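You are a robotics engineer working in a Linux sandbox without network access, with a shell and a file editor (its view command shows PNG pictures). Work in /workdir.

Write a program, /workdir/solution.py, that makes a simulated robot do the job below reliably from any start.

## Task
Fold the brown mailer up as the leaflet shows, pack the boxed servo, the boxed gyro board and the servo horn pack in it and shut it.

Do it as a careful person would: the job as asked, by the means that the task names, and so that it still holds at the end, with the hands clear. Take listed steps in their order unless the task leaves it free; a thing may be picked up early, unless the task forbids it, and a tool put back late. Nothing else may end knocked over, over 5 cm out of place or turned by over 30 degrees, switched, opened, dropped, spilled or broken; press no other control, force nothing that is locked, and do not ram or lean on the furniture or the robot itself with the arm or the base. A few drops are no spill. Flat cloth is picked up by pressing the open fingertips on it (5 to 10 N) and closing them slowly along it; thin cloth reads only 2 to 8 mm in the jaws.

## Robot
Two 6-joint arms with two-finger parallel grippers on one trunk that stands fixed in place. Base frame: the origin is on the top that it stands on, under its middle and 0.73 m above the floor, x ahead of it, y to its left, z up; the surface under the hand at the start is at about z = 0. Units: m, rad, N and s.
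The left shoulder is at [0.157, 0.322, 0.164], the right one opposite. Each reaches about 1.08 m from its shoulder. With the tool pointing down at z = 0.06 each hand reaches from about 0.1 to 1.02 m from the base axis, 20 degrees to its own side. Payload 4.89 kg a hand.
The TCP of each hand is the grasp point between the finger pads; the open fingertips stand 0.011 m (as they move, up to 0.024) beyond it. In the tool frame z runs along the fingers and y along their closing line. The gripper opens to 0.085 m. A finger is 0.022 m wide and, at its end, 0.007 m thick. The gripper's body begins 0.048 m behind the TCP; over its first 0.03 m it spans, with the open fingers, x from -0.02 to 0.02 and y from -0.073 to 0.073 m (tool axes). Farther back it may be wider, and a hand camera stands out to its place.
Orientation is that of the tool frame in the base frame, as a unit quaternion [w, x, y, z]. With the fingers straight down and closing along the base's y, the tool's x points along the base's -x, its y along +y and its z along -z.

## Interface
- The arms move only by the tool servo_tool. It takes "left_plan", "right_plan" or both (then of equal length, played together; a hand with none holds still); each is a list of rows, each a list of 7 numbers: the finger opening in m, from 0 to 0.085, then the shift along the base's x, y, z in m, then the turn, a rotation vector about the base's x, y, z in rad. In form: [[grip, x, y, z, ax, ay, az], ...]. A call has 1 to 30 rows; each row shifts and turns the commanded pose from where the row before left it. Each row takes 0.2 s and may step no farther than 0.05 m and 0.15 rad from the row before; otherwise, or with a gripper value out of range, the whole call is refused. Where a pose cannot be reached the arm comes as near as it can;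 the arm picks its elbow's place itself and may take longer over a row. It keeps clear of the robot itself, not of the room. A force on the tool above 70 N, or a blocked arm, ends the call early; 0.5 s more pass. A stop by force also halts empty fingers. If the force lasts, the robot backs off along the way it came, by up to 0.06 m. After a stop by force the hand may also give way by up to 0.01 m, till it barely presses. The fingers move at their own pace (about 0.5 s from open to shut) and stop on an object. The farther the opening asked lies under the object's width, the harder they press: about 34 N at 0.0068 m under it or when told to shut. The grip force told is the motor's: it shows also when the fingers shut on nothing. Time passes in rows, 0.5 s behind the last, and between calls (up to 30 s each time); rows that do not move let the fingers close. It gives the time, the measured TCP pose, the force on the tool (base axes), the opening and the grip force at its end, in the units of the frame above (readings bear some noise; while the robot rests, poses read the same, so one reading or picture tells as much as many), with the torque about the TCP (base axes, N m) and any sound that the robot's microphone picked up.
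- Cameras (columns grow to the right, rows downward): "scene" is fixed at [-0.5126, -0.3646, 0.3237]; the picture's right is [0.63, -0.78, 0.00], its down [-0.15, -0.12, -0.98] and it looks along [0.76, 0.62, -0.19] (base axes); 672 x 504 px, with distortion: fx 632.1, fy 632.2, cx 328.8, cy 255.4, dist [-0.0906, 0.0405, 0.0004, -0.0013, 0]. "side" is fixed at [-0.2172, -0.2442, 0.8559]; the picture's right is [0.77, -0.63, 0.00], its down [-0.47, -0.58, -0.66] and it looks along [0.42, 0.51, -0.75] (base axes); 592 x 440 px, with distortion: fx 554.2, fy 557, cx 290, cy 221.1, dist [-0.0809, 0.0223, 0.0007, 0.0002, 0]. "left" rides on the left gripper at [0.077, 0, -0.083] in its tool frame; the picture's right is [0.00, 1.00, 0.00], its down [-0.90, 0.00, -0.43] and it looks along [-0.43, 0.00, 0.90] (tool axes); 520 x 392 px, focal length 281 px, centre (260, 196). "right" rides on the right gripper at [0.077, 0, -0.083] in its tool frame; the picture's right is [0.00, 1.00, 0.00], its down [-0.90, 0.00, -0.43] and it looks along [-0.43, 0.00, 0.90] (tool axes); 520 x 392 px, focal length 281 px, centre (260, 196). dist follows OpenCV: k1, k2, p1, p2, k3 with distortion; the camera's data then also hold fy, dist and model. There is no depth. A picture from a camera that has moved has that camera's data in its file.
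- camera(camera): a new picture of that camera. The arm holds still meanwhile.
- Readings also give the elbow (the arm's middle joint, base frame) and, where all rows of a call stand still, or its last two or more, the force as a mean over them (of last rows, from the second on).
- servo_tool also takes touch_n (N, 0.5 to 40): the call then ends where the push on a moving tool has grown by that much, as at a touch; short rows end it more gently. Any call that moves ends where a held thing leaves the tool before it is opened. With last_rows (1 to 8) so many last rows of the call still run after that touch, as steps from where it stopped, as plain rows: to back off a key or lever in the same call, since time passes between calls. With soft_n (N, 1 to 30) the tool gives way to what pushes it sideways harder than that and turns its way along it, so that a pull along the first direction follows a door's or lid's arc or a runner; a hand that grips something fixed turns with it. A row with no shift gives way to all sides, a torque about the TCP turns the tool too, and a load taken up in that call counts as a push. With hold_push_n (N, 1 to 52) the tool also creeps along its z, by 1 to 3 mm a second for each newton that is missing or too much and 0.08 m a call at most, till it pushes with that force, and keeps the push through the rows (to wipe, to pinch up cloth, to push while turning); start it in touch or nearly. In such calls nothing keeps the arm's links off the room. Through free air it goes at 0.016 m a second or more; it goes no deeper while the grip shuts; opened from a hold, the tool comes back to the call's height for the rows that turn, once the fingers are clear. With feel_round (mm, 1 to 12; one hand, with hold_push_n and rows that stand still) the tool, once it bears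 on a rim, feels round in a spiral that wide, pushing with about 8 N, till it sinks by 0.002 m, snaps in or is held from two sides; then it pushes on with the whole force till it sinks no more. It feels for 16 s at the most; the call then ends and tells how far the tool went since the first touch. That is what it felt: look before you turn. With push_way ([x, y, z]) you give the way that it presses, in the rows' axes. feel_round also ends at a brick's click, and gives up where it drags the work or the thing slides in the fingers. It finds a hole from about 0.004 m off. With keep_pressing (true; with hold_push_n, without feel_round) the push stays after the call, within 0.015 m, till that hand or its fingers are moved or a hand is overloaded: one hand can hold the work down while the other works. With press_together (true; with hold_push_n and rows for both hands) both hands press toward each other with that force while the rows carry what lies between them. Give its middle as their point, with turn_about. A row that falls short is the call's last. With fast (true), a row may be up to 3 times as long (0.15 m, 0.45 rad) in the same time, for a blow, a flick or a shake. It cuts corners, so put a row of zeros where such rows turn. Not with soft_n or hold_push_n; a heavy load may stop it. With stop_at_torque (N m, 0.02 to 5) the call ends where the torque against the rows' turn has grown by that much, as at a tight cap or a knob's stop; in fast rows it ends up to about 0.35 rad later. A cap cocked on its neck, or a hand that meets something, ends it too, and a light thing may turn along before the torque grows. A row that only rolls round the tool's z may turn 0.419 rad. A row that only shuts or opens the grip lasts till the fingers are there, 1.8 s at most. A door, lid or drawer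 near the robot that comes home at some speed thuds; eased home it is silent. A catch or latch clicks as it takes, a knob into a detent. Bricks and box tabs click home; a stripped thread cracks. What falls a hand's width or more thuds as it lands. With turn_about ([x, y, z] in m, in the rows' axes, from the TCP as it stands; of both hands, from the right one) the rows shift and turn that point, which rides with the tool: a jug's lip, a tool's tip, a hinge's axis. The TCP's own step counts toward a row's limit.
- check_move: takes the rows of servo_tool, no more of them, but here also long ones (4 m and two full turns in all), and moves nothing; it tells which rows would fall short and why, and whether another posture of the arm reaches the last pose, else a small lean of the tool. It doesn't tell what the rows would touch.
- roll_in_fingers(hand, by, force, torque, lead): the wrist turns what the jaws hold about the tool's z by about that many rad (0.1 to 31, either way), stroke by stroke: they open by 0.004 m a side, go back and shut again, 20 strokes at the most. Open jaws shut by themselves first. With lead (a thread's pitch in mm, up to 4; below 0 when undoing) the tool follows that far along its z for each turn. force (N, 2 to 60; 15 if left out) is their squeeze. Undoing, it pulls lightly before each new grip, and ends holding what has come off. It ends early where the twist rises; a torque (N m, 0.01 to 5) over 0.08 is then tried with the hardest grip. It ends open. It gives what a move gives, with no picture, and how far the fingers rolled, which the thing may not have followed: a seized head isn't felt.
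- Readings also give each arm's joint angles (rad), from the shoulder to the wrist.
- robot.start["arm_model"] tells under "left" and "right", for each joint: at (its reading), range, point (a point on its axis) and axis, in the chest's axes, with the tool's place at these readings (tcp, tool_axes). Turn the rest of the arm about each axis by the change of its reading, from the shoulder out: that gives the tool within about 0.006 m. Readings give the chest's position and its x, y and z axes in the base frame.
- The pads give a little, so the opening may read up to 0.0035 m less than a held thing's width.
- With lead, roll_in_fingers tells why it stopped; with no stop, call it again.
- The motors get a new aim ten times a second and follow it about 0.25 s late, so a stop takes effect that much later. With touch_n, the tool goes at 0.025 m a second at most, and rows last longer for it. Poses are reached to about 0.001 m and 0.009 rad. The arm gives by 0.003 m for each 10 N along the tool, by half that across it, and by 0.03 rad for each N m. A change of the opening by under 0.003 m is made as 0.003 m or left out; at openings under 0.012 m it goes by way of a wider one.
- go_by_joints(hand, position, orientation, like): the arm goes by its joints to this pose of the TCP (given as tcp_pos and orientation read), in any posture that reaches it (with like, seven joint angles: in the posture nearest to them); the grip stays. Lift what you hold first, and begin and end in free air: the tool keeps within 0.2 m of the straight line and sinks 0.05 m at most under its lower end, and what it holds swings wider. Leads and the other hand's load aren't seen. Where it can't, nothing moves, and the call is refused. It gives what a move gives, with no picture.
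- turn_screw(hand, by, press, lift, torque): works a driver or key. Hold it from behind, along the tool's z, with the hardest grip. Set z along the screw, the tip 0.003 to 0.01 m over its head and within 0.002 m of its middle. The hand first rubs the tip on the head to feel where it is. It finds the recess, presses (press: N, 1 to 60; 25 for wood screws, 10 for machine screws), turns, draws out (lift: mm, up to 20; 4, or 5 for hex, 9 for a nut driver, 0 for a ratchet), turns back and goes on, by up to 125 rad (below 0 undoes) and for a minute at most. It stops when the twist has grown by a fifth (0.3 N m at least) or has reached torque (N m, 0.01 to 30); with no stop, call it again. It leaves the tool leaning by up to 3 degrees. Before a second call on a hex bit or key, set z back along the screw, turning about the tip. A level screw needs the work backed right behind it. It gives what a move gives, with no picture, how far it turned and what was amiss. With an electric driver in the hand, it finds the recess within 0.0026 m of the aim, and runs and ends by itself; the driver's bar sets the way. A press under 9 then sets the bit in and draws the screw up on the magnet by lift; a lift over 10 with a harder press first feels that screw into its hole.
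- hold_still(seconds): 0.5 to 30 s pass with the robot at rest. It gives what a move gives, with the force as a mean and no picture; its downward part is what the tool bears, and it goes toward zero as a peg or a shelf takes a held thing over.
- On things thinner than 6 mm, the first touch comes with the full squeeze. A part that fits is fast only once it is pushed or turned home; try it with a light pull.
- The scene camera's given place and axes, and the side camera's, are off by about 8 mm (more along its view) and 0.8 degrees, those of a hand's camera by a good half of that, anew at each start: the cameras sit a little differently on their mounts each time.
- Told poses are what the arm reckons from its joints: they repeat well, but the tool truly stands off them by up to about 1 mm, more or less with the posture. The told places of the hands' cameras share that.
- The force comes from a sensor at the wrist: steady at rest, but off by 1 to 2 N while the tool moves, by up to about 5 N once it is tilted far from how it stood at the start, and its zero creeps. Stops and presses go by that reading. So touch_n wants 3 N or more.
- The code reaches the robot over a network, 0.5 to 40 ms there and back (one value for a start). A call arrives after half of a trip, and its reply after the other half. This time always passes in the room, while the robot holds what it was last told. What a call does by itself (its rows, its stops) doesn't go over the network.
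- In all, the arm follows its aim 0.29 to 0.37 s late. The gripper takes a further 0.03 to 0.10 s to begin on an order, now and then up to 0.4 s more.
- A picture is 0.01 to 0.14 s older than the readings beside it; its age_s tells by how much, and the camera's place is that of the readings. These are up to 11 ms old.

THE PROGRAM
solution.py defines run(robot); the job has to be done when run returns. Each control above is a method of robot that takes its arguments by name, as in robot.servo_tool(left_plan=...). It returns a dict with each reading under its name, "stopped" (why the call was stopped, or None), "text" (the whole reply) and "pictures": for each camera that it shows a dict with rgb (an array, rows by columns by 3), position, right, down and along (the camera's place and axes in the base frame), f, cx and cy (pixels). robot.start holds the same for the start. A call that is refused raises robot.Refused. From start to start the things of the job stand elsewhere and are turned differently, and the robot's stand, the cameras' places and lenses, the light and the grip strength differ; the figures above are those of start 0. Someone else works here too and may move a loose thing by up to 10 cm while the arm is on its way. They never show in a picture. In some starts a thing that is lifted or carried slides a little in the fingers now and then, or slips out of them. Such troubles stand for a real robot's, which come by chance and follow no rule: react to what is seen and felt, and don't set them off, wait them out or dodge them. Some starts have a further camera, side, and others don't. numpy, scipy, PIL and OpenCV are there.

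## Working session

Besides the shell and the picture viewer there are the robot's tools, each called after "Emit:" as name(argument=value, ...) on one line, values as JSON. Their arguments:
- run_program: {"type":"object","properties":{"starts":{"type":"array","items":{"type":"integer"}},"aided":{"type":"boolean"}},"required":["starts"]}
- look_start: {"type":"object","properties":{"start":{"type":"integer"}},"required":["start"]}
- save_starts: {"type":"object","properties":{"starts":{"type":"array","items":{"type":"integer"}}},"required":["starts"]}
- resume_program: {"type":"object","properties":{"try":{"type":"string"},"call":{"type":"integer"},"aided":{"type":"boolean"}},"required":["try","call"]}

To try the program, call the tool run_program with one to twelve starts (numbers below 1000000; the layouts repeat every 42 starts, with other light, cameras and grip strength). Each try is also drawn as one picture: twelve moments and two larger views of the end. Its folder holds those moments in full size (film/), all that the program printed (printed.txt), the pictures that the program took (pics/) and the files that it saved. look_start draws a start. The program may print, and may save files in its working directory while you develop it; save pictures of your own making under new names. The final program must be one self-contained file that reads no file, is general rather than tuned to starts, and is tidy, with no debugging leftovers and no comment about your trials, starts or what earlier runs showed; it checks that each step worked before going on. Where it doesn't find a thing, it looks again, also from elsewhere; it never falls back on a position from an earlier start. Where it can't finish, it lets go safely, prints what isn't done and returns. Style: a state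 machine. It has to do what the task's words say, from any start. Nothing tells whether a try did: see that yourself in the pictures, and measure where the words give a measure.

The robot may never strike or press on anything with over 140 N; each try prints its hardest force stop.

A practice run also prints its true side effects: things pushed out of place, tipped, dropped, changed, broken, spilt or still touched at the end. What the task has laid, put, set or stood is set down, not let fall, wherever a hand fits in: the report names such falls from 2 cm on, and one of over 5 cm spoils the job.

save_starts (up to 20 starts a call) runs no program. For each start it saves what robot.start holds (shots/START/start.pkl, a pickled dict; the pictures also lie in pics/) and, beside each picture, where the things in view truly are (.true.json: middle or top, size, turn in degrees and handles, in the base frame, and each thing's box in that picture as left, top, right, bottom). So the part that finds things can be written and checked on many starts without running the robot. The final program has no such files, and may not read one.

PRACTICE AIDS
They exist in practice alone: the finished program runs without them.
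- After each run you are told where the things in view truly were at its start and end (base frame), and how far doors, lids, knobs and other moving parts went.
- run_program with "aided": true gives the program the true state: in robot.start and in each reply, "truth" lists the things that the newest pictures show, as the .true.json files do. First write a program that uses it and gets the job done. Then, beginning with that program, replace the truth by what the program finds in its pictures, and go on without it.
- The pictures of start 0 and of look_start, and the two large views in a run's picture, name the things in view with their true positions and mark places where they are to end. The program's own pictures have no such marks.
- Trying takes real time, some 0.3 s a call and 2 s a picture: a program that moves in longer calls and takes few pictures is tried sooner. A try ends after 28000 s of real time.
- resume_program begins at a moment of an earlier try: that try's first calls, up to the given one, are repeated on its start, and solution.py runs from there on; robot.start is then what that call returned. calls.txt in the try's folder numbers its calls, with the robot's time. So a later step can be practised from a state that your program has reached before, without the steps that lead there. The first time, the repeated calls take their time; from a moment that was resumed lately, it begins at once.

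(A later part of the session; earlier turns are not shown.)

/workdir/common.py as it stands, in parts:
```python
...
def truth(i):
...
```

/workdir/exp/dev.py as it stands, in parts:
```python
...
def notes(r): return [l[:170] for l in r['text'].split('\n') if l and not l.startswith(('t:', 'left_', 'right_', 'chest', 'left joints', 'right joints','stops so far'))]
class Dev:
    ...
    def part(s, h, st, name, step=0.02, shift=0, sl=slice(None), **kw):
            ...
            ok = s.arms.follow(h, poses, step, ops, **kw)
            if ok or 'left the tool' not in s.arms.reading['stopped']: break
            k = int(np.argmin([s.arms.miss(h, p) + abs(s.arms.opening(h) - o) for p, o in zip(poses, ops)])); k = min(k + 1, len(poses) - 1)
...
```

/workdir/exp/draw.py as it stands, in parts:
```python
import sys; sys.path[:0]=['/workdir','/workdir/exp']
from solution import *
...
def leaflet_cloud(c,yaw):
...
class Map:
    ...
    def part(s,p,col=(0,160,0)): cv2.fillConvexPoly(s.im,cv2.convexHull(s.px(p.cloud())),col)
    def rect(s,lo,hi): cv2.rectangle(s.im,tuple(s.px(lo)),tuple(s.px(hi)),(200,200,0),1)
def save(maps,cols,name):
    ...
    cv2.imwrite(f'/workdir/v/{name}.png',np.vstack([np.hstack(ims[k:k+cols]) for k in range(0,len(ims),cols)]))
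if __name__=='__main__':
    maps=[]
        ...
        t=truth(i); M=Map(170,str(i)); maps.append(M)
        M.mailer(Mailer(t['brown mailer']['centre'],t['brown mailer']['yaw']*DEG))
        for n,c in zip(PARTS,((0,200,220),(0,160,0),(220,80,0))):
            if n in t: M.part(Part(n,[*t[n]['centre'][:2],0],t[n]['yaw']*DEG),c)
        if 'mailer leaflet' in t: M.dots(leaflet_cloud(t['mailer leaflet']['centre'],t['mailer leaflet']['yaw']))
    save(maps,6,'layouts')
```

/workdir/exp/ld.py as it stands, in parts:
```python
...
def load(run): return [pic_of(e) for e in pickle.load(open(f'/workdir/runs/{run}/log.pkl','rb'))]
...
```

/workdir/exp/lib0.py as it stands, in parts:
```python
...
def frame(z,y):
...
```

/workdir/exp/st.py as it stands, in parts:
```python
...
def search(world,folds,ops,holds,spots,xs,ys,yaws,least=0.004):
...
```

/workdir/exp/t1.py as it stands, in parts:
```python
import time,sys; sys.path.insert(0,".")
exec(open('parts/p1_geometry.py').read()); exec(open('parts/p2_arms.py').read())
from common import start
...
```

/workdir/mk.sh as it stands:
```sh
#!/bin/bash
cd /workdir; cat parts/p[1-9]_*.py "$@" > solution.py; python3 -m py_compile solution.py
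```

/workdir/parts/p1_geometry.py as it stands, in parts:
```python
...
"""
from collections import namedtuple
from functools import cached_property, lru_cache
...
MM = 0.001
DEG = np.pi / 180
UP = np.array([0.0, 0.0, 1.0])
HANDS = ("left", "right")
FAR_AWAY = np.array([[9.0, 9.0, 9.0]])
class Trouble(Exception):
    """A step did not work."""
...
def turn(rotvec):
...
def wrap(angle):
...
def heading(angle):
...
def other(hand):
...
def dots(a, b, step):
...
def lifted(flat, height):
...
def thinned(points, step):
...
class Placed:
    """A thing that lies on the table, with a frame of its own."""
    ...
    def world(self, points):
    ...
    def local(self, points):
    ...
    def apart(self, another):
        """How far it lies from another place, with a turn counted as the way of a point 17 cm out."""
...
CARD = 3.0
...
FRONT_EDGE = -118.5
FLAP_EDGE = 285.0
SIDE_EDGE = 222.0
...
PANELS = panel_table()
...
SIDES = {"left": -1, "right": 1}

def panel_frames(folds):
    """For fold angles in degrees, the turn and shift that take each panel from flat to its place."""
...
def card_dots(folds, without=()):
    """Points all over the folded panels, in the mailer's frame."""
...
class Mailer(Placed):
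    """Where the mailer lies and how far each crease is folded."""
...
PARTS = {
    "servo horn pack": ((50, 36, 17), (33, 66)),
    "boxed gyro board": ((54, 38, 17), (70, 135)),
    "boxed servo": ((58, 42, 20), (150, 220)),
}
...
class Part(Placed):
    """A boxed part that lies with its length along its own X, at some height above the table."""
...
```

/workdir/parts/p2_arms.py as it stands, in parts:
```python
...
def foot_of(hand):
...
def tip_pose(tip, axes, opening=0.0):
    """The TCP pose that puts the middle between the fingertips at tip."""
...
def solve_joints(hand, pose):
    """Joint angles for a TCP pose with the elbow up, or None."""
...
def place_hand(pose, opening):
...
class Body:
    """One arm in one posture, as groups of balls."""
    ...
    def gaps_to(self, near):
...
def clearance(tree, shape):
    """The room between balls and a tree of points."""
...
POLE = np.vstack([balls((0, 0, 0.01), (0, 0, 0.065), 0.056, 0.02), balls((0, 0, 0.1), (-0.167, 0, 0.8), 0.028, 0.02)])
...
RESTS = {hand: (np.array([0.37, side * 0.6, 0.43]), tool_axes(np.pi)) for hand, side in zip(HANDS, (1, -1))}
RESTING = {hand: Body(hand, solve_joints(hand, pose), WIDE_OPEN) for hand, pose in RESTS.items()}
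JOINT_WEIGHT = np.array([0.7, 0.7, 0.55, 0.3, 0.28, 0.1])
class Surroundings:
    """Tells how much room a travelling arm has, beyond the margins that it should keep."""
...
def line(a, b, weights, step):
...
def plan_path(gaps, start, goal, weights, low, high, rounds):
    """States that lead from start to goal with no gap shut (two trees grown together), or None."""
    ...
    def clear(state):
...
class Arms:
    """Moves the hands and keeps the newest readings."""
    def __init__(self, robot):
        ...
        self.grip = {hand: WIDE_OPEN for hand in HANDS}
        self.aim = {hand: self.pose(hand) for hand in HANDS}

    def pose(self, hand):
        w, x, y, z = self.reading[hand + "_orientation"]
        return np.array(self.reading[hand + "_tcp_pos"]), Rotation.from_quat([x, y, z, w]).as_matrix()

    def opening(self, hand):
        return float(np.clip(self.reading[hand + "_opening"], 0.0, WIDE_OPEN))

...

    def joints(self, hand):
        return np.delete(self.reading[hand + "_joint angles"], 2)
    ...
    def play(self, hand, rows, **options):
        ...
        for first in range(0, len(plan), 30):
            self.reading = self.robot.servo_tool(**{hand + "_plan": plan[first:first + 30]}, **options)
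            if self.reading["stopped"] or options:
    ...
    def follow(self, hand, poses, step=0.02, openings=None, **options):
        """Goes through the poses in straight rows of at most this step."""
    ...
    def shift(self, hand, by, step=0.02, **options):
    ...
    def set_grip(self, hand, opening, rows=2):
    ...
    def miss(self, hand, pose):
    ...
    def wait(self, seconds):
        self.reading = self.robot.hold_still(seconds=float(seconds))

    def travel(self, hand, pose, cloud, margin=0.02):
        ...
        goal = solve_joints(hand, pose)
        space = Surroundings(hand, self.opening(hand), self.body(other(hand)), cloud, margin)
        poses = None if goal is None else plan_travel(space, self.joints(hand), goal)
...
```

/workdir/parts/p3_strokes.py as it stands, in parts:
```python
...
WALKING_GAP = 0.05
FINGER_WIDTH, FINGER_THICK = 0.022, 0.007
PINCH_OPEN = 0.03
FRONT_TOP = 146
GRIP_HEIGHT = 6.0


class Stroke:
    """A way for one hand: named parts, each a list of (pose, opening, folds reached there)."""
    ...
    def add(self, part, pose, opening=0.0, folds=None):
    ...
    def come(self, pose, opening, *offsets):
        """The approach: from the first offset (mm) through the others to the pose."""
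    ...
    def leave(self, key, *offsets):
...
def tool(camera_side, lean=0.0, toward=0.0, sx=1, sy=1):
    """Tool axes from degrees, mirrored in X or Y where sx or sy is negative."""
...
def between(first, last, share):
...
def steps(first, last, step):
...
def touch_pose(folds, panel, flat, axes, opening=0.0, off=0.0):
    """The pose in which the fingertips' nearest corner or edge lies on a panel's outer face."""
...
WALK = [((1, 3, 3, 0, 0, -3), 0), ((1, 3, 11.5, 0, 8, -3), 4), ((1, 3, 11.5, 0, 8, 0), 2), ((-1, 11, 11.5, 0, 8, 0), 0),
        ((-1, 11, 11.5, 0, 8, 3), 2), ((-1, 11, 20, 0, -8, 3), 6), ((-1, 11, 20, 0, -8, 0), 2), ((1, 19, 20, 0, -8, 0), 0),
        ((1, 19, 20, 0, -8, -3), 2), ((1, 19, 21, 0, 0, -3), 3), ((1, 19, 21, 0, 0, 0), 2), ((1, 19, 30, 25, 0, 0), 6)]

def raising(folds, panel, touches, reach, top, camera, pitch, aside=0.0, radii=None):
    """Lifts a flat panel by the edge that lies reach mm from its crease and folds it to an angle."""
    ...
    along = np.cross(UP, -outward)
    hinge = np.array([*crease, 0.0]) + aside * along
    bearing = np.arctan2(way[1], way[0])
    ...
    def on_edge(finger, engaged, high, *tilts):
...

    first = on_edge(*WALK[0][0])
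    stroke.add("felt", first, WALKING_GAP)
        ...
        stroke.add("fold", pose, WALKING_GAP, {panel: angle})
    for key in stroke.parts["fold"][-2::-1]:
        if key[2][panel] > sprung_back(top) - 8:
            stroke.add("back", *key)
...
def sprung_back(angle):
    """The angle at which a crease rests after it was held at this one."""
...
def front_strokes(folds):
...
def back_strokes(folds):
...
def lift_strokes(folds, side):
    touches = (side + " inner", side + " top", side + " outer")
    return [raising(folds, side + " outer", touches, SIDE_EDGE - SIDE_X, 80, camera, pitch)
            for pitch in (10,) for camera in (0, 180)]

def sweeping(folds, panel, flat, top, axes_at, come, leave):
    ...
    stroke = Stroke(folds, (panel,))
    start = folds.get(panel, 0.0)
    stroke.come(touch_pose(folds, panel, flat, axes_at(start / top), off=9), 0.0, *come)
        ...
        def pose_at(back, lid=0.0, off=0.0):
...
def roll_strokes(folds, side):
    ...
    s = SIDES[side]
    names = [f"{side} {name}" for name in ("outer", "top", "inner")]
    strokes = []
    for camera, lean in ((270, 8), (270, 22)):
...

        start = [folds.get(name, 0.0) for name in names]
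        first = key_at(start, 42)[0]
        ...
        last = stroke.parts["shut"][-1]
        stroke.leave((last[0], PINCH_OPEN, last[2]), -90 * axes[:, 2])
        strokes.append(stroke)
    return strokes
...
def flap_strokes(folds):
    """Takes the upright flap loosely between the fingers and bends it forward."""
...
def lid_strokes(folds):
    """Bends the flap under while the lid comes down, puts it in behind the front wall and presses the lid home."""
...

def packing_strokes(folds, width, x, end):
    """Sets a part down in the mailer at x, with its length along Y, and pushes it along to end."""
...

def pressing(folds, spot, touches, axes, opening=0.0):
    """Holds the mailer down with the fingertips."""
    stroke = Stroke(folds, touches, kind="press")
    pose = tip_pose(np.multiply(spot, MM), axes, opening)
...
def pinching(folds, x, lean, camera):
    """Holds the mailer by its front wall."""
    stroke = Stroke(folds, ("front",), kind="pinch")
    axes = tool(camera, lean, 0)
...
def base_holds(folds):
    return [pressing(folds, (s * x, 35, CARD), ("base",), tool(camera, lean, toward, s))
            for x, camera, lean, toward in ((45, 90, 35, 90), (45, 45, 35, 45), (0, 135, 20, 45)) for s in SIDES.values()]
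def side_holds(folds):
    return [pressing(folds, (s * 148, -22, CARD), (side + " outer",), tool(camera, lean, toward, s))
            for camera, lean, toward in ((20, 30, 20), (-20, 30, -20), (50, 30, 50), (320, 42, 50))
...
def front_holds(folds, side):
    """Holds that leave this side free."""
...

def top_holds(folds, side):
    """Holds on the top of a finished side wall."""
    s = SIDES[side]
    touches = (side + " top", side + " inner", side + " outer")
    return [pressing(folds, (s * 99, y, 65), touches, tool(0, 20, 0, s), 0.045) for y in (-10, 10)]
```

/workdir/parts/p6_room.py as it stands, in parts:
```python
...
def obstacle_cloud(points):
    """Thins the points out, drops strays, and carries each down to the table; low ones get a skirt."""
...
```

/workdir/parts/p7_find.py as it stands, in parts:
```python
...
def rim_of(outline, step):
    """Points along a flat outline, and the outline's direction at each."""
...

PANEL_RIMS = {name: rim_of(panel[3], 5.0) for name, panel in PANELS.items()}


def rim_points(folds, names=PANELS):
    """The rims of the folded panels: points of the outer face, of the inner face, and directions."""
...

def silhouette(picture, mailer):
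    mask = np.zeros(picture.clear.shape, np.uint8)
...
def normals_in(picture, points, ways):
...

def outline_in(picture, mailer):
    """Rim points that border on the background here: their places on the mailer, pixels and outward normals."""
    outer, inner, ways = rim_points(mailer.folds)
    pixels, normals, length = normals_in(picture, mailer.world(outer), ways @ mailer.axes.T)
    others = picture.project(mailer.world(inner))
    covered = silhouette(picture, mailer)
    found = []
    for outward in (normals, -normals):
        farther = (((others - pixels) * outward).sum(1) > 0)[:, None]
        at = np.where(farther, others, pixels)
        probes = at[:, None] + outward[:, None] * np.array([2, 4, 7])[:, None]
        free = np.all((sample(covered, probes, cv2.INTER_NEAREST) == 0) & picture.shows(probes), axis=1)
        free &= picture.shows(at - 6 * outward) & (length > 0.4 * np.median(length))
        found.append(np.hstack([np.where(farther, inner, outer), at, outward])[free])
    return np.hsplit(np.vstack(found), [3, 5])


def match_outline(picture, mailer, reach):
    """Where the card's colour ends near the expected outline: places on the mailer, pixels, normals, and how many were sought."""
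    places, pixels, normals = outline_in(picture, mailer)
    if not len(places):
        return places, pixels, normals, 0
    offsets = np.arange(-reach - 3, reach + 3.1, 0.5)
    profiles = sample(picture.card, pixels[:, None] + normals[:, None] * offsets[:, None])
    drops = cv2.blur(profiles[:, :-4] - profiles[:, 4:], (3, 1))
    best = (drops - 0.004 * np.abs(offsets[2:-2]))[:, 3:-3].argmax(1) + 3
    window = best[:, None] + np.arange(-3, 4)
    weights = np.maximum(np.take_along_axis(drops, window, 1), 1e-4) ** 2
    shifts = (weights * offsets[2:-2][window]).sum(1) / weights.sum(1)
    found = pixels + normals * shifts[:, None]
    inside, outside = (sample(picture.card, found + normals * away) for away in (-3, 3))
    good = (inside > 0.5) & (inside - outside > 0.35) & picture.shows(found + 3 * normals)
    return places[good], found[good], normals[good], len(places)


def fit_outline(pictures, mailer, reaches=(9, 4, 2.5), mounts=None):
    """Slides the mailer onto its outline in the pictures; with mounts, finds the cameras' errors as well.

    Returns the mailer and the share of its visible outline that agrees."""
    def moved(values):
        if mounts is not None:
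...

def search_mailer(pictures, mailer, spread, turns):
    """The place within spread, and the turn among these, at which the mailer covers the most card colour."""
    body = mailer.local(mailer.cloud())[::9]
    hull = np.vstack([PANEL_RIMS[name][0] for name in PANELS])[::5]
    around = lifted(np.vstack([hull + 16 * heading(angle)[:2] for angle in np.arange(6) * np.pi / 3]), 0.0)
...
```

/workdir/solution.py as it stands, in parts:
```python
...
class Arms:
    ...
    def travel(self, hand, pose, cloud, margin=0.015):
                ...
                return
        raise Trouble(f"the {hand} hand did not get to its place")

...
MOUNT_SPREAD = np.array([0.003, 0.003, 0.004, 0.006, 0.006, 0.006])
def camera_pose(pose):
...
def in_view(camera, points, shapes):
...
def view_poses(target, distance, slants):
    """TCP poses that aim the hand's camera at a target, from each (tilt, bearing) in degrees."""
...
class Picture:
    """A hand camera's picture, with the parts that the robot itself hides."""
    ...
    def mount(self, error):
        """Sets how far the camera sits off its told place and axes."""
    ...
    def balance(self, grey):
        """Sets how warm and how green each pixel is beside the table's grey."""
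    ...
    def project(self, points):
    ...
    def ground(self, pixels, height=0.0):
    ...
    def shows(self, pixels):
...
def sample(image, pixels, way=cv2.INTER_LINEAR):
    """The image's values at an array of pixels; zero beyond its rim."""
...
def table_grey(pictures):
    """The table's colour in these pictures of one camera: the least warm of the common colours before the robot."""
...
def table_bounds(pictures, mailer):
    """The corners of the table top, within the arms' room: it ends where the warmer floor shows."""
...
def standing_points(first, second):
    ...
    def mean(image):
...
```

```bash
cd /workdir && python3 - <<'E'
p='parts/p3_strokes.py'; s=open(p).read()
i=s.index('def packing_strokes'); j=s.index('def pressing(')
s=s[:i]+'''def grasp_stroke(name, camera, lean, toward):
    """Takes a part between the fingers or sets it down, in the part's own frame."""
    span = PARTS[name][0][1 if camera % 180 == 0 else 0] * MM
    stroke = Stroke({}, (), span=span, lean=lean)
    high = GRIP_HEIGHT * MM + FINGER_WIDTH / 2 * np.sin(lean * DEG)
    stroke.come(tip_pose(high * UP, tool(camera, lean, toward), span), span + 0.024, 85 * UP, 30 * UP)
    return stroke


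def packing_grasps(name):
    return [grasp_stroke(name, camera, PACKING_LEAN, camera) for camera in (0, 180)]


def any_grasps(name):
    return [grasp_stroke(name, camera, lean, camera + back) for lean in (0, 22, 45) for camera in (0, 180, 90, 270)
            for back in ((0, 180) if lean else (0,))]


def packing_strokes(folds, name, x, end):
    """Sets a part down in the mailer at x, with its length along Y, and pushes it along to end."""
    grasp = packing_grasps(name)[0]
    span = grasp.notes["span"]
    place, axes = Placed((x * MM, -0.003), 270 * DEG).place(grasp.parts["come"][-1][0])
    stroke = Stroke(folds, (), span=span)
    stroke.come((place + CARD * MM * UP, axes), span, (0, -5, 100), (0, 0, 30), (0, 0, 12))
    stroke.leave((stroke.parts["come"][-1][0], span + 0.008, folds), (0, 0, 25), (0, -5, 85))
    if end != x:
        behind = np.sign(x - end) * (span / 2 + FINGER_THICK) / MM
        for spot, high in ((x + 1.3 * behind, 45), (x + 1.3 * behind, 10), (end + behind, 10), (x + behind, 10), (x + behind, 95)):
            stroke.add("push", tip_pose(np.array([spot, -3, high]) * MM, axes))
    return [stroke]


# Places on the flat blank's rim where a fingertip can push, each with the heading into the card.
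PUSH_SPOTS = [((s * x, y), 90 + s * (inward - 90)) for s in (-1, 1) for x, y, inward in (
    (30, FRONT_EDGE, 90), (75, FRONT_EDGE, 90), (140, -88, 180), (172, -53, 90), (204, -52, 90), (SIDE_EDGE + 2, -32, 180),
    (SIDE_EDGE + 2, 32, 180), (204, 52, 270), (172, 53, 270), (140, 88, 180), (135, 185, 180), (110, 212, 250),
    (77, 252, 180), (36, FLAP_EDGE, 270))]
PUSH_STYLES = [(camera, lean, toward) for lean, toward in ((0, 0), (25, 0), (25, 90), (25, 270)) for camera in (0, 90, 180, 270)]
BLANK_MIDDLE, BLANK_RADIUS = np.array([0.0, 40.0, 0.0]), 125.0


def slid(blank, spot, bearing, length):
    """Where the flat blank gets to when a spot of it is pushed some mm, toward a bearing that turns with it."""
    arm, force = np.array([*spot, 0.0]) - BLANK_MIDDLE, heading(bearing * DEG)
    spin = np.cross(arm, force)[2] / BLANK_RADIUS ** 2
    way = length / np.linalg.norm(force + spin * np.cross(UP, arm))
    angle = spin * way
    middle = BLANK_MIDDLE + way * np.sinc(angle / 2 / np.pi) * heading(bearing * DEG + angle / 2)
    return Mailer(blank.world(middle - turn(angle * UP) @ BLANK_MIDDLE), blank.yaw + angle, blank.folds)


@lru_cache(maxsize=None)
def pushing(spot, inward, style, veer=0, length=0):
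    """Slides the flat blank by its rim with the shut fingertips, which rest on the table."""
    camera, lean, toward = style
    axes, into = tool(inward + camera, lean, inward + toward), heading(inward * DEG)
    sizes = np.array([FINGER_WIDTH / 2, FINGER_THICK])
    tip = np.array([*spot, 0.0]) * MM - into * (sizes @ np.abs(into @ axes[:, :2])) + UP * (sizes @ np.abs(axes[2, :2]))
    pose = tip_pose(tip, axes)
    stroke = Stroke({}, ())
    stroke.come((pose[0] + (9 * UP - 8 * into) * MM, axes), 0.0, 65 * UP)
    if length:
        for way in steps(0, length, 15):
            stroke.add("push", slid(Mailer((0, 0), 0), spot, inward + veer, way).place(pose))
        stroke.leave(stroke.parts["push"][-1], 3 * UP - 3 * into, 70 * UP - 3 * into)
    return stroke


'''+s[j:]
s=s.replace("GRIP_HEIGHT = 6.0\n","GRIP_HEIGHT = 5.0\nPACKING_LEAN = 8\n")
open(p,'w').write(s)
E
cat > parts/p4_fit.py <<'E'


# ---------------------------------------------------------------- fitting strokes to the arms

LEAST_ROOM, STATION_ROOM, AMPLE_ROOM = 0.0, 0.006, 0.014
Fit = namedtuple("Fit", "room hand stroke hold")


def upstanding(cloud):
    return np.vstack([cloud[cloud[:, 2] > 0.008], FAR_AWAY])


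@lru_cache(maxsize=2000)
def card_tree(folds, without):
    return cKDTree(upstanding(card_dots(dict(folds), without) * MM))


def card_room(mailer, folds, shape, without=()):
    """The room between balls and the panels that stand up."""
    placed = np.column_stack([mailer.local(shape[:, :3]) * MM, shape[:, 3]])
    return clearance(card_tree(tuple((name, round(angle)) for name, angle in folds.items()), without), placed)


def shared_room(mailer, hold, holder, worker, least):
    """The smallest room of a holding arm while the other one goes through its bodies."""
    room = AMPLE_ROOM
    for neighbour, folds in worker[len(worker) // 2:] + worker[:len(worker) // 2]:
        room = min(room, *holder.gaps_to(neighbour).values(), card_room(mailer, folds, holder.links) - 0.012,
                   card_room(mailer, folds, holder.hand, hold.touches) + 0.008)
        if room < least:
            return -1.0
    return room


def low_balls(shape, height):
    return shape[shape[:, 2] - shape[:, 3] < height]


class Operation:
    """Strokes that do one thing in different ways, the holds that may go with them and the hands that may work."""

    def __init__(self, strokes, holds=(), hands=HANDS):
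        self.strokes, self.holds, self.hands = strokes, holds, hands

    @cached_property
    def card(self):
        """All places that the card passes through, in the mailer's frame."""
        return thinned(np.vstack([card_dots(folds) for _, _, folds in self.strokes[0].samples]), 12.0)


def footprint(frame, fit, card=np.zeros((0, 3))):
    """The places low over the table that the hands and the card pass through."""
    keys = fit.stroke.samples + (fit.hold.samples if fit.hold else [])
    hands = [low_balls(place_hand(frame.place(pose), opening), 0.03)[:, :3] for pose, opening, _ in keys]
    return np.vstack(hands + [frame.world(card[card[:, 2] < 30])])


# ---------------------------------------------------------------- planning on the table

BASE_CORNERS = lifted(PANELS["base"][3], 0.0)
FLAT_CARD = thinned(card_dots({}), 12.0)
STATION_STEP = np.array([0.04, 0.04, 15 * DEG])
CARRY_WEIGHT = np.array([1.0, 1.0, 0.25])


class Scene:
    """The table, what stands on it, the mailer and the parts that are not packed."""

    def __init__(self, bounds, obstacles, mailer):
        self.low, self.high = bounds
        self.obstacles, self.things = obstacles, cKDTree(obstacles)
        self.mailer = mailer
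        self.parts = {}

    def cloud(self, without=None):
        parts = [part.cloud() for name, part in self.parts.items() if name != without]
        return np.vstack([self.obstacles, self.mailer.cloud(), *parts])

    def inset(self, points):
        """How far all the points lie within the table's rim."""
        flat = np.atleast_2d(points)[:, :2]
        return min((flat - self.low).min(initial=1.0), (self.high - flat).min(initial=1.0))

    def card_gaps(self, mailer, card):
        """The room that points of the card have, beyond the margins to keep."""
        card = mailer.world(card)
        raised = upstanding(card)
        feet = cdist(raised[:, :2], [foot_of(hand)[:2] for hand in HANDS]).min(1)
        return {"base on the table": self.inset(mailer.world(BASE_CORNERS)),
                "card to things": min(0.05, self.things.query(card, distance_upper_bound=0.05)[0].min()) - 0.018,
                "card to pole": (cdist(raised, POLE[:, :3]) - POLE[:, 3]).min() - 0.015,
                "card to shoulders": (feet - np.where(raised[:, 2] > 0.09, 0.235, 0.1)).min()}

    def bodies_along(self, frame, hand, stroke, things, least):
        """The arm's smallest room along a stroke and its (body, folds) there, or no bodies if that is under least."""
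        chain = []
        for pose, opening, folds in stroke.samples:
            joints = solve_joints(hand, frame.place(pose))
            if joints is None or (chain and np.abs(joints - chain[-1][0]).max() > 0.9):
                return -1.0, []
            chain.append((joints, opening, folds))
        room, bodies = AMPLE_ROOM, []
        for joints, opening, folds in chain:
            body = Body(hand, joints, opening)
            room = min(room, *body.gaps().values(), clearance(things, body.whole) - 0.012,
                       card_room(frame, folds, body.links) - 0.012, self.inset(low_balls(body.hand, 0.008)))
            if room < least:
                return -1.0, []
            bodies.append((body, folds))
        return room, bodies

    def fit_arms(self, frame, operation, least, enough=AMPLE_ROOM, things=None):
        """The hand, stroke and hold with the most room, or None; the first with enough room ends the search."""
        best, things = None, things or self.things
        for hand in sorted(operation.hands, key=lambda name: np.linalg.norm(frame.centre - foot_of(name))):
            holders = {}
            for stroke in operation.strokes:
                own, worker = self.bodies_along(frame, hand, stroke, things, least)
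                for hold in (operation.holds or [None]) if worker else ():
                    if hold is None:
                        room = min(own, *(min(body.gaps_to(RESTING[other(hand)]).values()) for body, _ in worker[::2]))
                    else:
                        if hold not in holders:
                            holders[hold] = self.bodies_along(frame, other(hand), hold, things, least)
                        room, bodies = holders[hold]
                        if min(room, own) >= least:
                            room = min(room, shared_room(frame, hold, bodies[-1][0], worker, least))
                    if min(room, own) >= least:
                        best = Fit(min(room, own), hand, stroke, hold)
                        least = best.room + 0.002
                        if least > enough:
                            return best
        return best

    def fit(self, mailer, operation, least=LEAST_ROOM, enough=AMPLE_ROOM):
        if min(self.card_gaps(mailer, operation.card).values()) < least - STATION_ROOM:
            return None
        return self.fit_arms(mailer, operation, least, enough)

    def fit_grasp(self, part, strokes, hands=HANDS):
        things = cKDTree(upstanding(self.cloud(without=part.name)))
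        return self.fit_arms(part, Operation(strokes, hands=hands), LEAST_ROOM, things=things)

    def stations(self, operations, leeway):
        """Places of the mailer that suit all operations, nearest first; so many of their six neighbours do too."""
        @lru_cache(maxsize=None)
        def suits(cell):
            return all(self.fit(mailer_at(cell), operation, STATION_ROOM, STATION_ROOM) for operation in operations)

        def mailer_at(cell):
            x, y, yaw = cell * STATION_STEP
            return Mailer((x, y), yaw, self.mailer.folds)

        cells = [(x, y, yaw) for x in range(4, 11) for y in range(-10, 11) for yaw in range(24)]
        for cell in sorted(cells, key=lambda cell: self.mailer.apart(mailer_at(cell))):
            around = [tuple(cell + way) for way in np.vstack([np.eye(3, dtype=int), -np.eye(3, dtype=int)])]
            if suits(cell) and (not leeway or sum(map(suits, around)) >= leeway):
                yield mailer_at(cell)

    def plan_carry(self, station):
        """A fit for the pinch by which the mailer can be slid to the station, and its places on the way; or None."""
        mailer, folds = self.mailer, self.mailer.folds
        card = thinned(card_dots(folds), 12.0)
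        turning = wrap(station.yaw - mailer.yaw)
        start = np.array([*mailer.centre[:2], mailer.yaw])
        grips = [fit for camera in (0, 180) for hand in HANDS
                 for operation in [Operation([pinching(folds, 0, 0, camera)], hands=(hand,))]
                 for fit in [self.fit_arms(mailer, operation, LEAST_ROOM)] if fit and self.fit_arms(station, operation, LEAST_ROOM)]

        def gaps(state):
            trial = Mailer(state[:2], state[2], folds)
            joints = solve_joints(fit.hand, trial.place(fit.stroke.parts["hold"][0][0]))
            if joints is None:
                return {"reach": -1.0}
            body = Body(fit.hand, joints, CARD * MM)
            return {**self.card_gaps(trial, card), **body.gaps(), **body.gaps_to(RESTING[other(fit.hand)]),
                    "things": clearance(self.things, body.whole) - 0.012, "card": card_room(trial, folds, body.links) - 0.012}

        for rounds in (0, 250):
            for way in (turning, turning - 2 * np.pi * np.sign(turning)):
                goal = np.array([*station.centre[:2], mailer.yaw + way])
                low, high = np.minimum(start, goal) - [0.1, 0.15, 0.5], np.maximum(start, goal) + [0.1, 0.15, 0.5]
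                for fit in grips if abs(way) < 4.2 else ():
                    path = plan_path(gaps, start, goal, CARRY_WEIGHT, low, high, rounds)
                    if path:
                        return fit, [Mailer(state[:2], state[2], folds)
                                     for a, b in zip(path, path[1:]) for state in line(a, b, CARRY_WEIGHT, 0.02)[1:]]
        return None

    def plan_pushes(self, station, operation, tries=2500):
        """Pushes that slide the flat blank to where the operation fits, near the station: (fit, its places); or None."""
        allowed = {name: min(0.0, value - 0.002) for name, value in self.card_gaps(self.mailer, FLAT_CARD).items()}
        queue, order, seen = [], itertools.count(), set()

        @lru_cache(maxsize=None)
        def touching(blank, spot, inward):
            return [(hand, style) for style in PUSH_STYLES for hand in HANDS
                    if self.bodies_along(blank, hand, pushing(spot, inward, style), self.things, 0.002)[1]]

        def branch(blank, plan):
            for (spot, inward), veer, length in itertools.product(PUSH_SPOTS, (0, -20, 20), (30, 70, 120)):
                end = slid(blank, spot, inward + veer, length)
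                cost = 0.035 * len(plan) + 0.0003 * abs(veer) + end.apart(station)
                heapq.heappush(queue, (cost, next(order), blank, plan, end, (spot, inward, veer, length)))

        branch(self.mailer, [])
        while queue and tries:
            _, _, blank, plan, end, (spot, inward, veer, length) = heapq.heappop(queue)
            cell = tuple(np.round([*end.centre[:2] / 0.02, end.yaw / 0.12]))
            if cell in seen:
                continue
            tries -= 1
            places = [slid(blank, spot, inward + veer, way) for way in steps(0, length, 25)[1:]]
            if any(value < allowed[name] for place in places for name, value in self.card_gaps(place, FLAT_CARD).items()):
                continue
            fits = (self.fit_arms(blank, Operation([pushing(spot, inward, style, veer, length)], hands=(hand,)), 0.002)
                    for hand, style in touching(blank, spot, inward))
            fit = next(filter(None, fits), None)
            if fit:
                seen.add(cell)
                plan = plan + [(fit, [blank, *places])]
                if end.apart(station) < 0.03 and self.fit(end, operation, STATION_ROOM, STATION_ROOM):
                    return plan
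                branch(end, plan)
        return None

    def plan_parking(self, part, busy):
        """A grasp of a part, and a free place for it, out of the busy places and far from the work; or None."""
        taken = cKDTree(np.vstack([busy, self.cloud(without=part.name), POLE[:4, :3]])[:, :2])
        spots = [np.array([x, y]) for x in np.arange(0.12, 0.56, 0.04) for y in np.arange(-0.76, 0.7, 0.04)]
        spots = [spot for spot in spots if self.inset(spot) > 0.06 and taken.query(spot)[0] > 0.085]
        spots.sort(key=lambda spot: 0.25 * np.linalg.norm(spot - part.centre[:2]) - min(0.6, np.linalg.norm(spot - (0.25, -0.1))))
        grasps = [fit for hand in HANDS for fit in [self.fit_grasp(part, any_grasps(part.name), (hand,))] if fit]
        for spot in spots if grasps else ():
            for grasp in grasps:
                for angle in (0, 45, -45, 90, -90, 135, -135, 180):
                    place = Part(part.name, spot, part.yaw + angle * DEG)
                    if all(self.fit_grasp(place, strokes, (grasp.hand,)) for strokes in ([grasp.stroke], packing_grasps(part.name))):
                        return grasp, place
        return None
E
sed -i 's/^from collections import namedtuple/import heapq\nimport itertools\nfrom collections import namedtuple/' parts/p1_geometry.py
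./mk.sh && cat > exp/pl.py <<'E'
import sys,time; sys.path[:0]=['/workdir','/workdir/exp']
from draw import *
def scene_of(i):
    t=truth(i); A='mailer leaflet' in t and t['mailer leaflet']['centre'][0]>0.2
    obst=FAR_AWAY
    if A:
        L=leaflet_cloud(t['mailer leaflet']['centre'],t['mailer leaflet']['yaw']); obst=obstacle_cloud(np.repeat(L[L[:,2]>0.03]+[0,0,0.01],8,0))
    b=(np.array([-0.05,-0.85]),np.array([0.66,0.55])) if A else (np.array([-0.05,-0.9]),np.array([0.40,0.45]))
    S=Scene(b,obst,Mailer(t['brown mailer']['centre'],t['brown mailer']['yaw']*DEG))
    for n in PARTS:
        S.parts[n]=Part(n,t[n]['centre'],t[n]['yaw']*DEG) if n in t else Part(n,(0.15,-0.15),0.5)
    return S
def ps(m): return f'({m.centre[0]:.2f},{m.centre[1]:.2f},{m.yaw/DEG%360:.0f})'
def one(i):
    S=scene_of(i); f=S.mailer.folds; op=Operation(front_strokes(f),base_holds(f)); t=time.time(); M=Map(230,str(i)); M.dots(S.obstacles[:-1]); M.mailer(S.mailer); M.rect(S.low,S.high)
    for p in S.parts.values(): M.part(p)
    out=f'{i} {ps(S.mailer)} '
    if S.fit(S.mailer,op): return out+'fits',M
    st=next(S.stations([op],5),None); out+=f'-> {st and ps(st)} {time.time()-t:.0f}s '; t=time.time()
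    if st:
        plan=S.plan_pushes(st,op); out+=f'{time.time()-t:.0f}s '
        for fit,pl in plan or []:
            out+=fit.hand[0]+ps(pl[-1]); M.dots(pl[0].world([k[0][0]/MM for k in fit.stroke.parts['push']]),(0,0,255))
        if plan: M.mailer(pl[-1],(200,0,0))
    return out,M
if __name__=='__main__':
    from multiprocessing import Pool
    maps=[]
    for o,M in Pool(2).imap(one,[int(a) for a in sys.argv[1:]] or range(42)): print(o,flush=True); maps.append(M)
    save(maps,4,'plans')
E
OMP_NUM_THREADS=1 timeout 550 python3 exp/pl.py 0 1 2 3 4 5 8 14
```

```text
0 (0.10,0.22,274) -> (0.20,0.08,45) 10s 6s l(0.10,0.23,297)l(0.14,0.23,322)l(0.18,0.21,336)l(0.14,0.14,352)l(0.15,0.12,7)l(0.16,0.15,31)l(0.21,0.12,40)l(0.18,0.09,50)
1 (0.34,-0.20,115) -> (0.24,-0.16,105) 2s 1s r(0.30,-0.15,96)l(0.23,-0.16,103)
2 (0.05,0.17,270) -> (0.28,-0.12,255) 11s 3s l(0.04,0.14,246)l(0.12,0.06,239)l(0.20,-0.02,250)l(0.29,-0.09,260)l(0.28,-0.11,256)
3 (0.07,0.20,273) -> (0.16,0.00,45) 10s 12s l(0.06,0.21,296)l(0.11,0.21,321)l(0.14,0.22,345)l(0.12,0.18,354)l(0.09,0.13,360)r(0.15,0.11,1)l(0.10,0.02,11)r(0.15,0.03,36)l(0.16,0.01,40)
4 (0.31,-0.45,100) -> (0.24,-0.24,75) 8s 1s r(0.28,-0.33,103)r(0.25,-0.28,85)r(0.25,-0.25,84)
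5 (0.31,-0.42,89) -> (0.24,-0.24,75) 6s 1s r(0.27,-0.31,85)r(0.25,-0.24,83)r(0.23,-0.24,78)
8 (0.15,0.20,235) -> (0.20,0.04,150) 4s 0s l(0.18,0.16,211)l(0.21,0.13,187)l(0.21,0.08,163)l(0.20,0.04,151)
14 (0.18,0.18,270) -> (0.20,0.20,345) 3s 0s l(0.17,0.21,294)l(0.21,0.21,317)l(0.20,0.22,341)
```

View /workdir/v/plans.png

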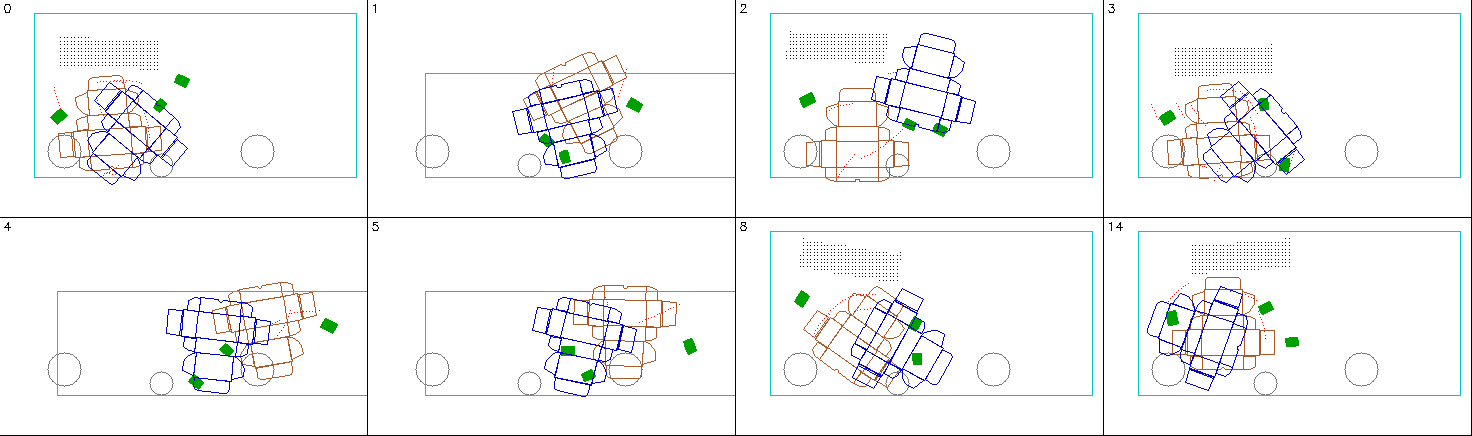

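```bash
cd /workdir && python3 - <<'E'
p='parts/p3_strokes.py'; s=open(p).read()
old=s[s.index('    first = on_edge(*WALK[0][0])'):s.index('    for key in stroke.parts["fold"][-2::-1]:\n        if key[2][panel] > sprung_back(top) - 8')]
new='''    def pose_at(angle):
        lean = np.interp(angle, [35, 65], [25, pitch])
        if angle + lean < 90:
            return on_edge(0, 19, CARD + (reach - 1.5) * np.sin(angle * DEG), lean)
        radius = np.interp(angle, *radii) if radii else reach - 17
        return touch_pose({**folds, panel: angle}, panel, (hinge + radius * outward)[:2],
                          turn(-along * lean * DEG) @ upright, WALKING_GAP)

    start = np.arcsin(27 / reach) / DEG
    if folds[panel] > start + 3:
        start = folds[panel] - 3
        first = pose_at(start)
        stroke.come((first[0] + 12 * outward * MM, first[1]), WALKING_GAP, 10 * outward + 70 * UP)
    else:
        first = on_edge(*WALK[0][0])
        stroke.come((first[0] + (9 * outward + 8 * UP) * MM, first[1]), WALKING_GAP, 70 * UP)
        stroke.add("felt", first, WALKING_GAP)
        for (before, _), (after, rows) in zip(WALK, WALK[1:]):
            for row in range(rows):
                stroke.add("walk", on_edge(*between(before, after, (row + 1) / rows)), WALKING_GAP)
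    for angle in steps(start, top, 5)[1:]:
        stroke.add("fold", pose_at(angle), WALKING_GAP, {panel: angle})
'''
s=s.replace(old,new)
s=s.replace('def raising(folds, panel, touches, reach, top, camera, pitch, aside=0.0, radii=None):','def raising(folds, panel, touches, reach, top, camera, pitch, radii=None):').replace("hinge = np.array([*crease, 0.0]) + aside * along","hinge = np.array([*crease, 0.0])")
s=s.replace('''            for pitch in (10,) for camera in (0, 180)]''','''            for camera, pitch in ((0, 10), (180, 10))]''')
s=s.replace('''stroke = Stroke(folds, touches, kind="press")''','''stroke = Stroke(folds, touches, press=force)''').replace("def pressing(folds, spot, touches, axes, opening=0.0):","def pressing(folds, spot, touches, axes, force, opening=0.0):")
s=s.replace('''stroke = Stroke(folds, ("front",), kind="pinch")''','''stroke = Stroke(folds, ("front",))''')
s=s.replace('("base",), tool(camera, lean, toward, s))','("base",), tool(camera, lean, toward, s), 30)').replace('(side + " outer",), tool(camera, lean, toward, s))','(side + " outer",), tool(camera, lean, toward, s), 35)')
s=s.replace('''def top_holds(folds, side):
    """Holds on the top of a finished side wall."""
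    s = SIDES[side]
    touches = (side + " top", side + " inner", side + " outer")
    return [pressing(folds, (s * 99, y, 65), touches, tool(0, 20, 0, s), 0.045) for y in (-10, 10)]''','''def top_holds(folds):
    """Holds on the top of a finished side wall."""
    return [pressing(folds, (s * 99, y, 65), side_panels(side), tool(0, 20, 0, s), 28, 0.045)
            for y in (-10, 10) for side, s in SIDES.items()]''')
s=s.replace('''    names = [f"{side} {name}" for name in ("outer", "top", "inner")]
''','''    names = side_panels(side)
''').replace('''    touches = (side + " inner", side + " top", side + " outer")
    return [raising(folds, side + " outer", touches,''','''    return [raising(folds, side + " outer", side_panels(side),''')
s=s.replace('folds.get(panel, 0.0)','folds[panel]').replace('folds.get(name, 0.0) for name in names','folds[name] for name in names')
s=s.replace('''        stroke.leave((last[0], PINCH_OPEN, last[2]), -90 * axes[:, 2])
''','''        stroke.leave((last[0], PINCH_OPEN, last[2]), (0, 0, 0), -75 * axes[:, 2])
        for high in (88, 74):
            stroke.add("seat", tip_pose(np.array([s * 88, 0, high]) * MM, tool(camera, lean - 8, 270)), 0.0, last[2])
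''')
open(p,'w').write(s)
p='parts/p1_geometry.py'; s=open(p).read()
s=s.replace('''def panel_frames(folds):''','''def side_panels(side):
    return tuple(f"{side} {name}" for name in ("outer", "top", "inner"))


def panel_frames(folds):''')
open(p,'w').write(s)

p='parts/p2_arms.py'; s=open(p).read()
s=s.replace('''        self.aim = {hand: self.pose(hand) for hand in HANDS}

    def pose''','''        self.aim = {hand: self.pose(hand) for hand in HANDS}
        self.clicks = 0

    def keep(self, reading):
        self.reading = reading
        self.clicks += sum(row.count("click") for row in reading["text"].splitlines() if row.startswith("heard"))

    def pose''')
s=s.replace('self.reading = self.robot.servo_tool(**{hand + "_plan": plan[first:first + 30]}, **options)','self.keep(self.robot.servo_tool(**{hand + "_plan": plan[first:first + 30]}, **options))')
s=s.replace('self.reading = self.robot.hold_still(seconds=float(seconds))','self.keep(self.robot.hold_still(seconds=float(seconds)))')
s=s.replace('space = Surroundings(hand, self.opening(hand), self.body(other(hand)), cloud, margin)','space = Surroundings(hand, max(self.opening(hand), self.grip[hand]), self.body(other(hand)), cloud, margin)')
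s=s.replace('''    def joints(self, hand):''','''    def squeezes(self, hand):
        return self.reading[hand + "_finger_force"] > 3

    def joints(self, hand):''')
open(p,'w').write(s)

p='parts/p7_find.py'; s=open(p).read()
i=s.index('def outline_in'); j=s.index('def search_mailer')
s=s[:i]+'''def outline_in(picture, mailer):
    """Rim points that border on the background here: their numbers, pixels and outward normals."""
    places, ways = rim_points(mailer.folds)
    count = len(ways)
    pixels, normals, length = normals_in(picture, mailer.world(places[:count]), ways @ mailer.axes.T)
    others = picture.project(mailer.world(places[count:]))
    covered = silhouette(picture, mailer)
    found = []
    for outward in (normals, -normals):
        farther = ((others - pixels) * outward).sum(1) > 0
        at = np.where(farther[:, None], others, pixels)
        probes = at[:, None] + outward[:, None] * np.array([2, 4, 7])[:, None]
        free = np.all((sample(covered, probes, cv2.INTER_NEAREST) == 0) & picture.shows(probes), axis=1)
        free &= picture.shows(at - 6 * outward) & (length > 0.4 * np.median(length))
        found.append(((np.arange(count) + count * farther)[free], at[free], outward[free]))
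    return [np.concatenate(column) for column in zip(*found)]


def match_outline(picture, mailer, reach):
    """Where the card's colour ends near the expected outline: the points' numbers, pixels, normals, and how many were sought."""
    numbers, pixels, normals = outline_in(picture, mailer)
    if not len(numbers):
        return numbers, pixels, normals, 0
    offsets = np.arange(-reach - 3, reach + 3.1, 0.5)
    profiles = sample(picture.card, pixels[:, None] + normals[:, None] * offsets[:, None])
    drops = cv2.blur(profiles[:, :-4] - profiles[:, 4:], (3, 1))
    best = (drops - 0.004 * np.abs(offsets[2:-2]))[:, 3:-3].argmax(1) + 3
    window = best[:, None] + np.arange(-3, 4)
    weights = np.maximum(np.take_along_axis(drops, window, 1), 1e-4) ** 2
    shifts = (weights * offsets[2:-2][window]).sum(1) / weights.sum(1)
    found = pixels + normals * shifts[:, None]
    inside, outside = (sample(picture.card, found + normals * away) for away in (-3, 3))
    good = (inside > 0.5) & (inside - outside > 0.35) & picture.shows(found + 3 * normals)
    return numbers[good], found[good], normals[good], len(numbers)


def fit_outline(pictures, mailer, reaches=(9, 4, 2.5), loose=(), mounts=None):
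    """Slides the mailer and bends its loose folds onto its outline; with mounts, finds the cameras' errors as well.

    Returns the mailer and the share of its visible outline that agrees."""
    def moved(values):
        if mounts is not None:
            mounts.update(zip(HANDS, values[-12:].reshape(2, 6) * MOUNT_SPREAD))
            for picture in pictures:
                picture.mount(mounts[picture.hand])
        folds = {name: mailer.folds[name] + 12 * change for name, change in zip(loose, values[3:])}
        return Mailer(mailer.centre[:2] + values[:2] * 0.01, mailer.yaw + values[2] * 0.06, mailer.folds | folds)

    def misses(values):
        trial = moved(values)
        places = trial.world(rim_points(trial.folds)[0])
        return np.concatenate([((picture.project(places[numbers]) - pixels) * normals).sum(1)
                               for picture, (numbers, pixels, normals, _) in zip(pictures, matches)])

    values = np.concatenate([np.zeros(3 + len(loose))] + [mounts[hand] / MOUNT_SPREAD for hand in mounts or ()])
    for reach in reaches:
        matches = [match_outline(picture, moved(values), reach) for picture in pictures]
        for _ in range(4):
            now = misses(values)
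            slopes = np.column_stack([misses(values + step) - now for step in 0.01 * np.eye(len(values))]) / 0.01
            weighted = slopes.T / (1 + (now / (0.3 * reach)) ** 2)
            values = values - np.linalg.solve(weighted @ slopes + FIRMNESS * np.eye(len(values)), weighted @ now + FIRMNESS * values)
    agreeing = (np.abs(misses(values)) < 1.5).sum()
    return moved(values), agreeing / max(60, sum(match[3] for match in matches))


'''+s[j:]
i=s.index('def rim_points'); j=s.index('def silhouette')
s=s[:i]+'''def rim_points(folds):
    """The rims of the folded panels: the points of their outer faces and then of their inner ones, and their directions."""
    frames = panel_frames(folds)
    axes, shifts = (np.array([frames[name][part] for name in PANELS])[RIM_OWNERS] for part in (0, 1))
    outer = np.einsum("nij,nj->ni", axes[:, :, :2], RIM_DOTS) + shifts
    return np.vstack([outer, outer + CARD * axes[:, :, 2]]), np.einsum("nij,nj->ni", axes[:, :, :2], RIM_WAYS)


'''+s[j:]
s=s.replace('''PANEL_RIMS = {name: rim_of(panel[3], 5.0) for name, panel in PANELS.items()}
''','''RIMS = [rim_of(panel[3], 5.0) for panel in PANELS.values()]
RIM_DOTS, RIM_WAYS = (np.vstack(column) for column in zip(*RIMS))
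RIM_OWNERS = np.repeat(np.arange(len(RIMS)), [len(points) for points, _ in RIMS])
FIRMNESS = 9.0
''')
s=s.replace("hull = np.vstack([PANEL_RIMS[name][0] for name in PANELS])[::5]","hull = RIM_DOTS[::5]")
open(p,'w').write(s)
E
cat > parts/p8_eyes.py <<'E'


# ---------------------------------------------------------------- looking

SURVEY = [("right", (0.24, -0.62)), ("right", (0.22, -0.2)), ("right", (0.48, -0.05)),
          ("left", (0.48, 0.33)), ("left", (0.24, 0.5)), ("left", (0.22, 0.12))]
SURVEY_HEIGHT = 0.58
FROM_ABOVE = [(0, 0), (9, 0), (9, 90), (9, 180), (9, 270)]
FROM_AROUND = [(25, bearing) for bearing in range(0, 360, 45)]
UNSEEN_ROOF = np.array([(x, y, 0.28) for x in np.arange(-0.3, 0.7, 0.04) for y in np.arange(-0.9, 0.9, 0.04) if not -0.2 < x < 0.42])
PATCH = lifted(list(itertools.product(np.linspace(-1, 1, 7), repeat=2)), 0.0)
PART_MISFIT = 0.006


class Eyes:
    """Takes pictures with the hands' cameras and chooses where from."""

    def __init__(self, arms):
        self.arms = arms
        self.mounts = {hand: np.zeros(6) for hand in HANDS}
        self.greys = {}

    def take(self, hand):
        data = self.arms.robot.camera(camera=hand)["pictures"][hand]
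        picture = Picture(hand, data, np.vstack([self.arms.body(name).whole for name in HANDS] + [POLE]))
        picture.mount(self.mounts[hand])
        if hand in self.greys:
            picture.balance(self.greys[hand])
        return picture

    def best_view(self, neighbours, points, distance, slants, cloud):
        """(share of the points in sight, hand, pose) of the best view by one of the hands, each beside its neighbour."""
        target = (points.min(0) + points.max(0)) / 2
        best = (-np.inf, 0.0, None, None)
        for hand, neighbour in neighbours.items():
            opening = self.arms.opening(hand)
            space = Surroundings(hand, opening, neighbour, cloud, 0.03)
            for pose in view_poses(target, distance, slants):
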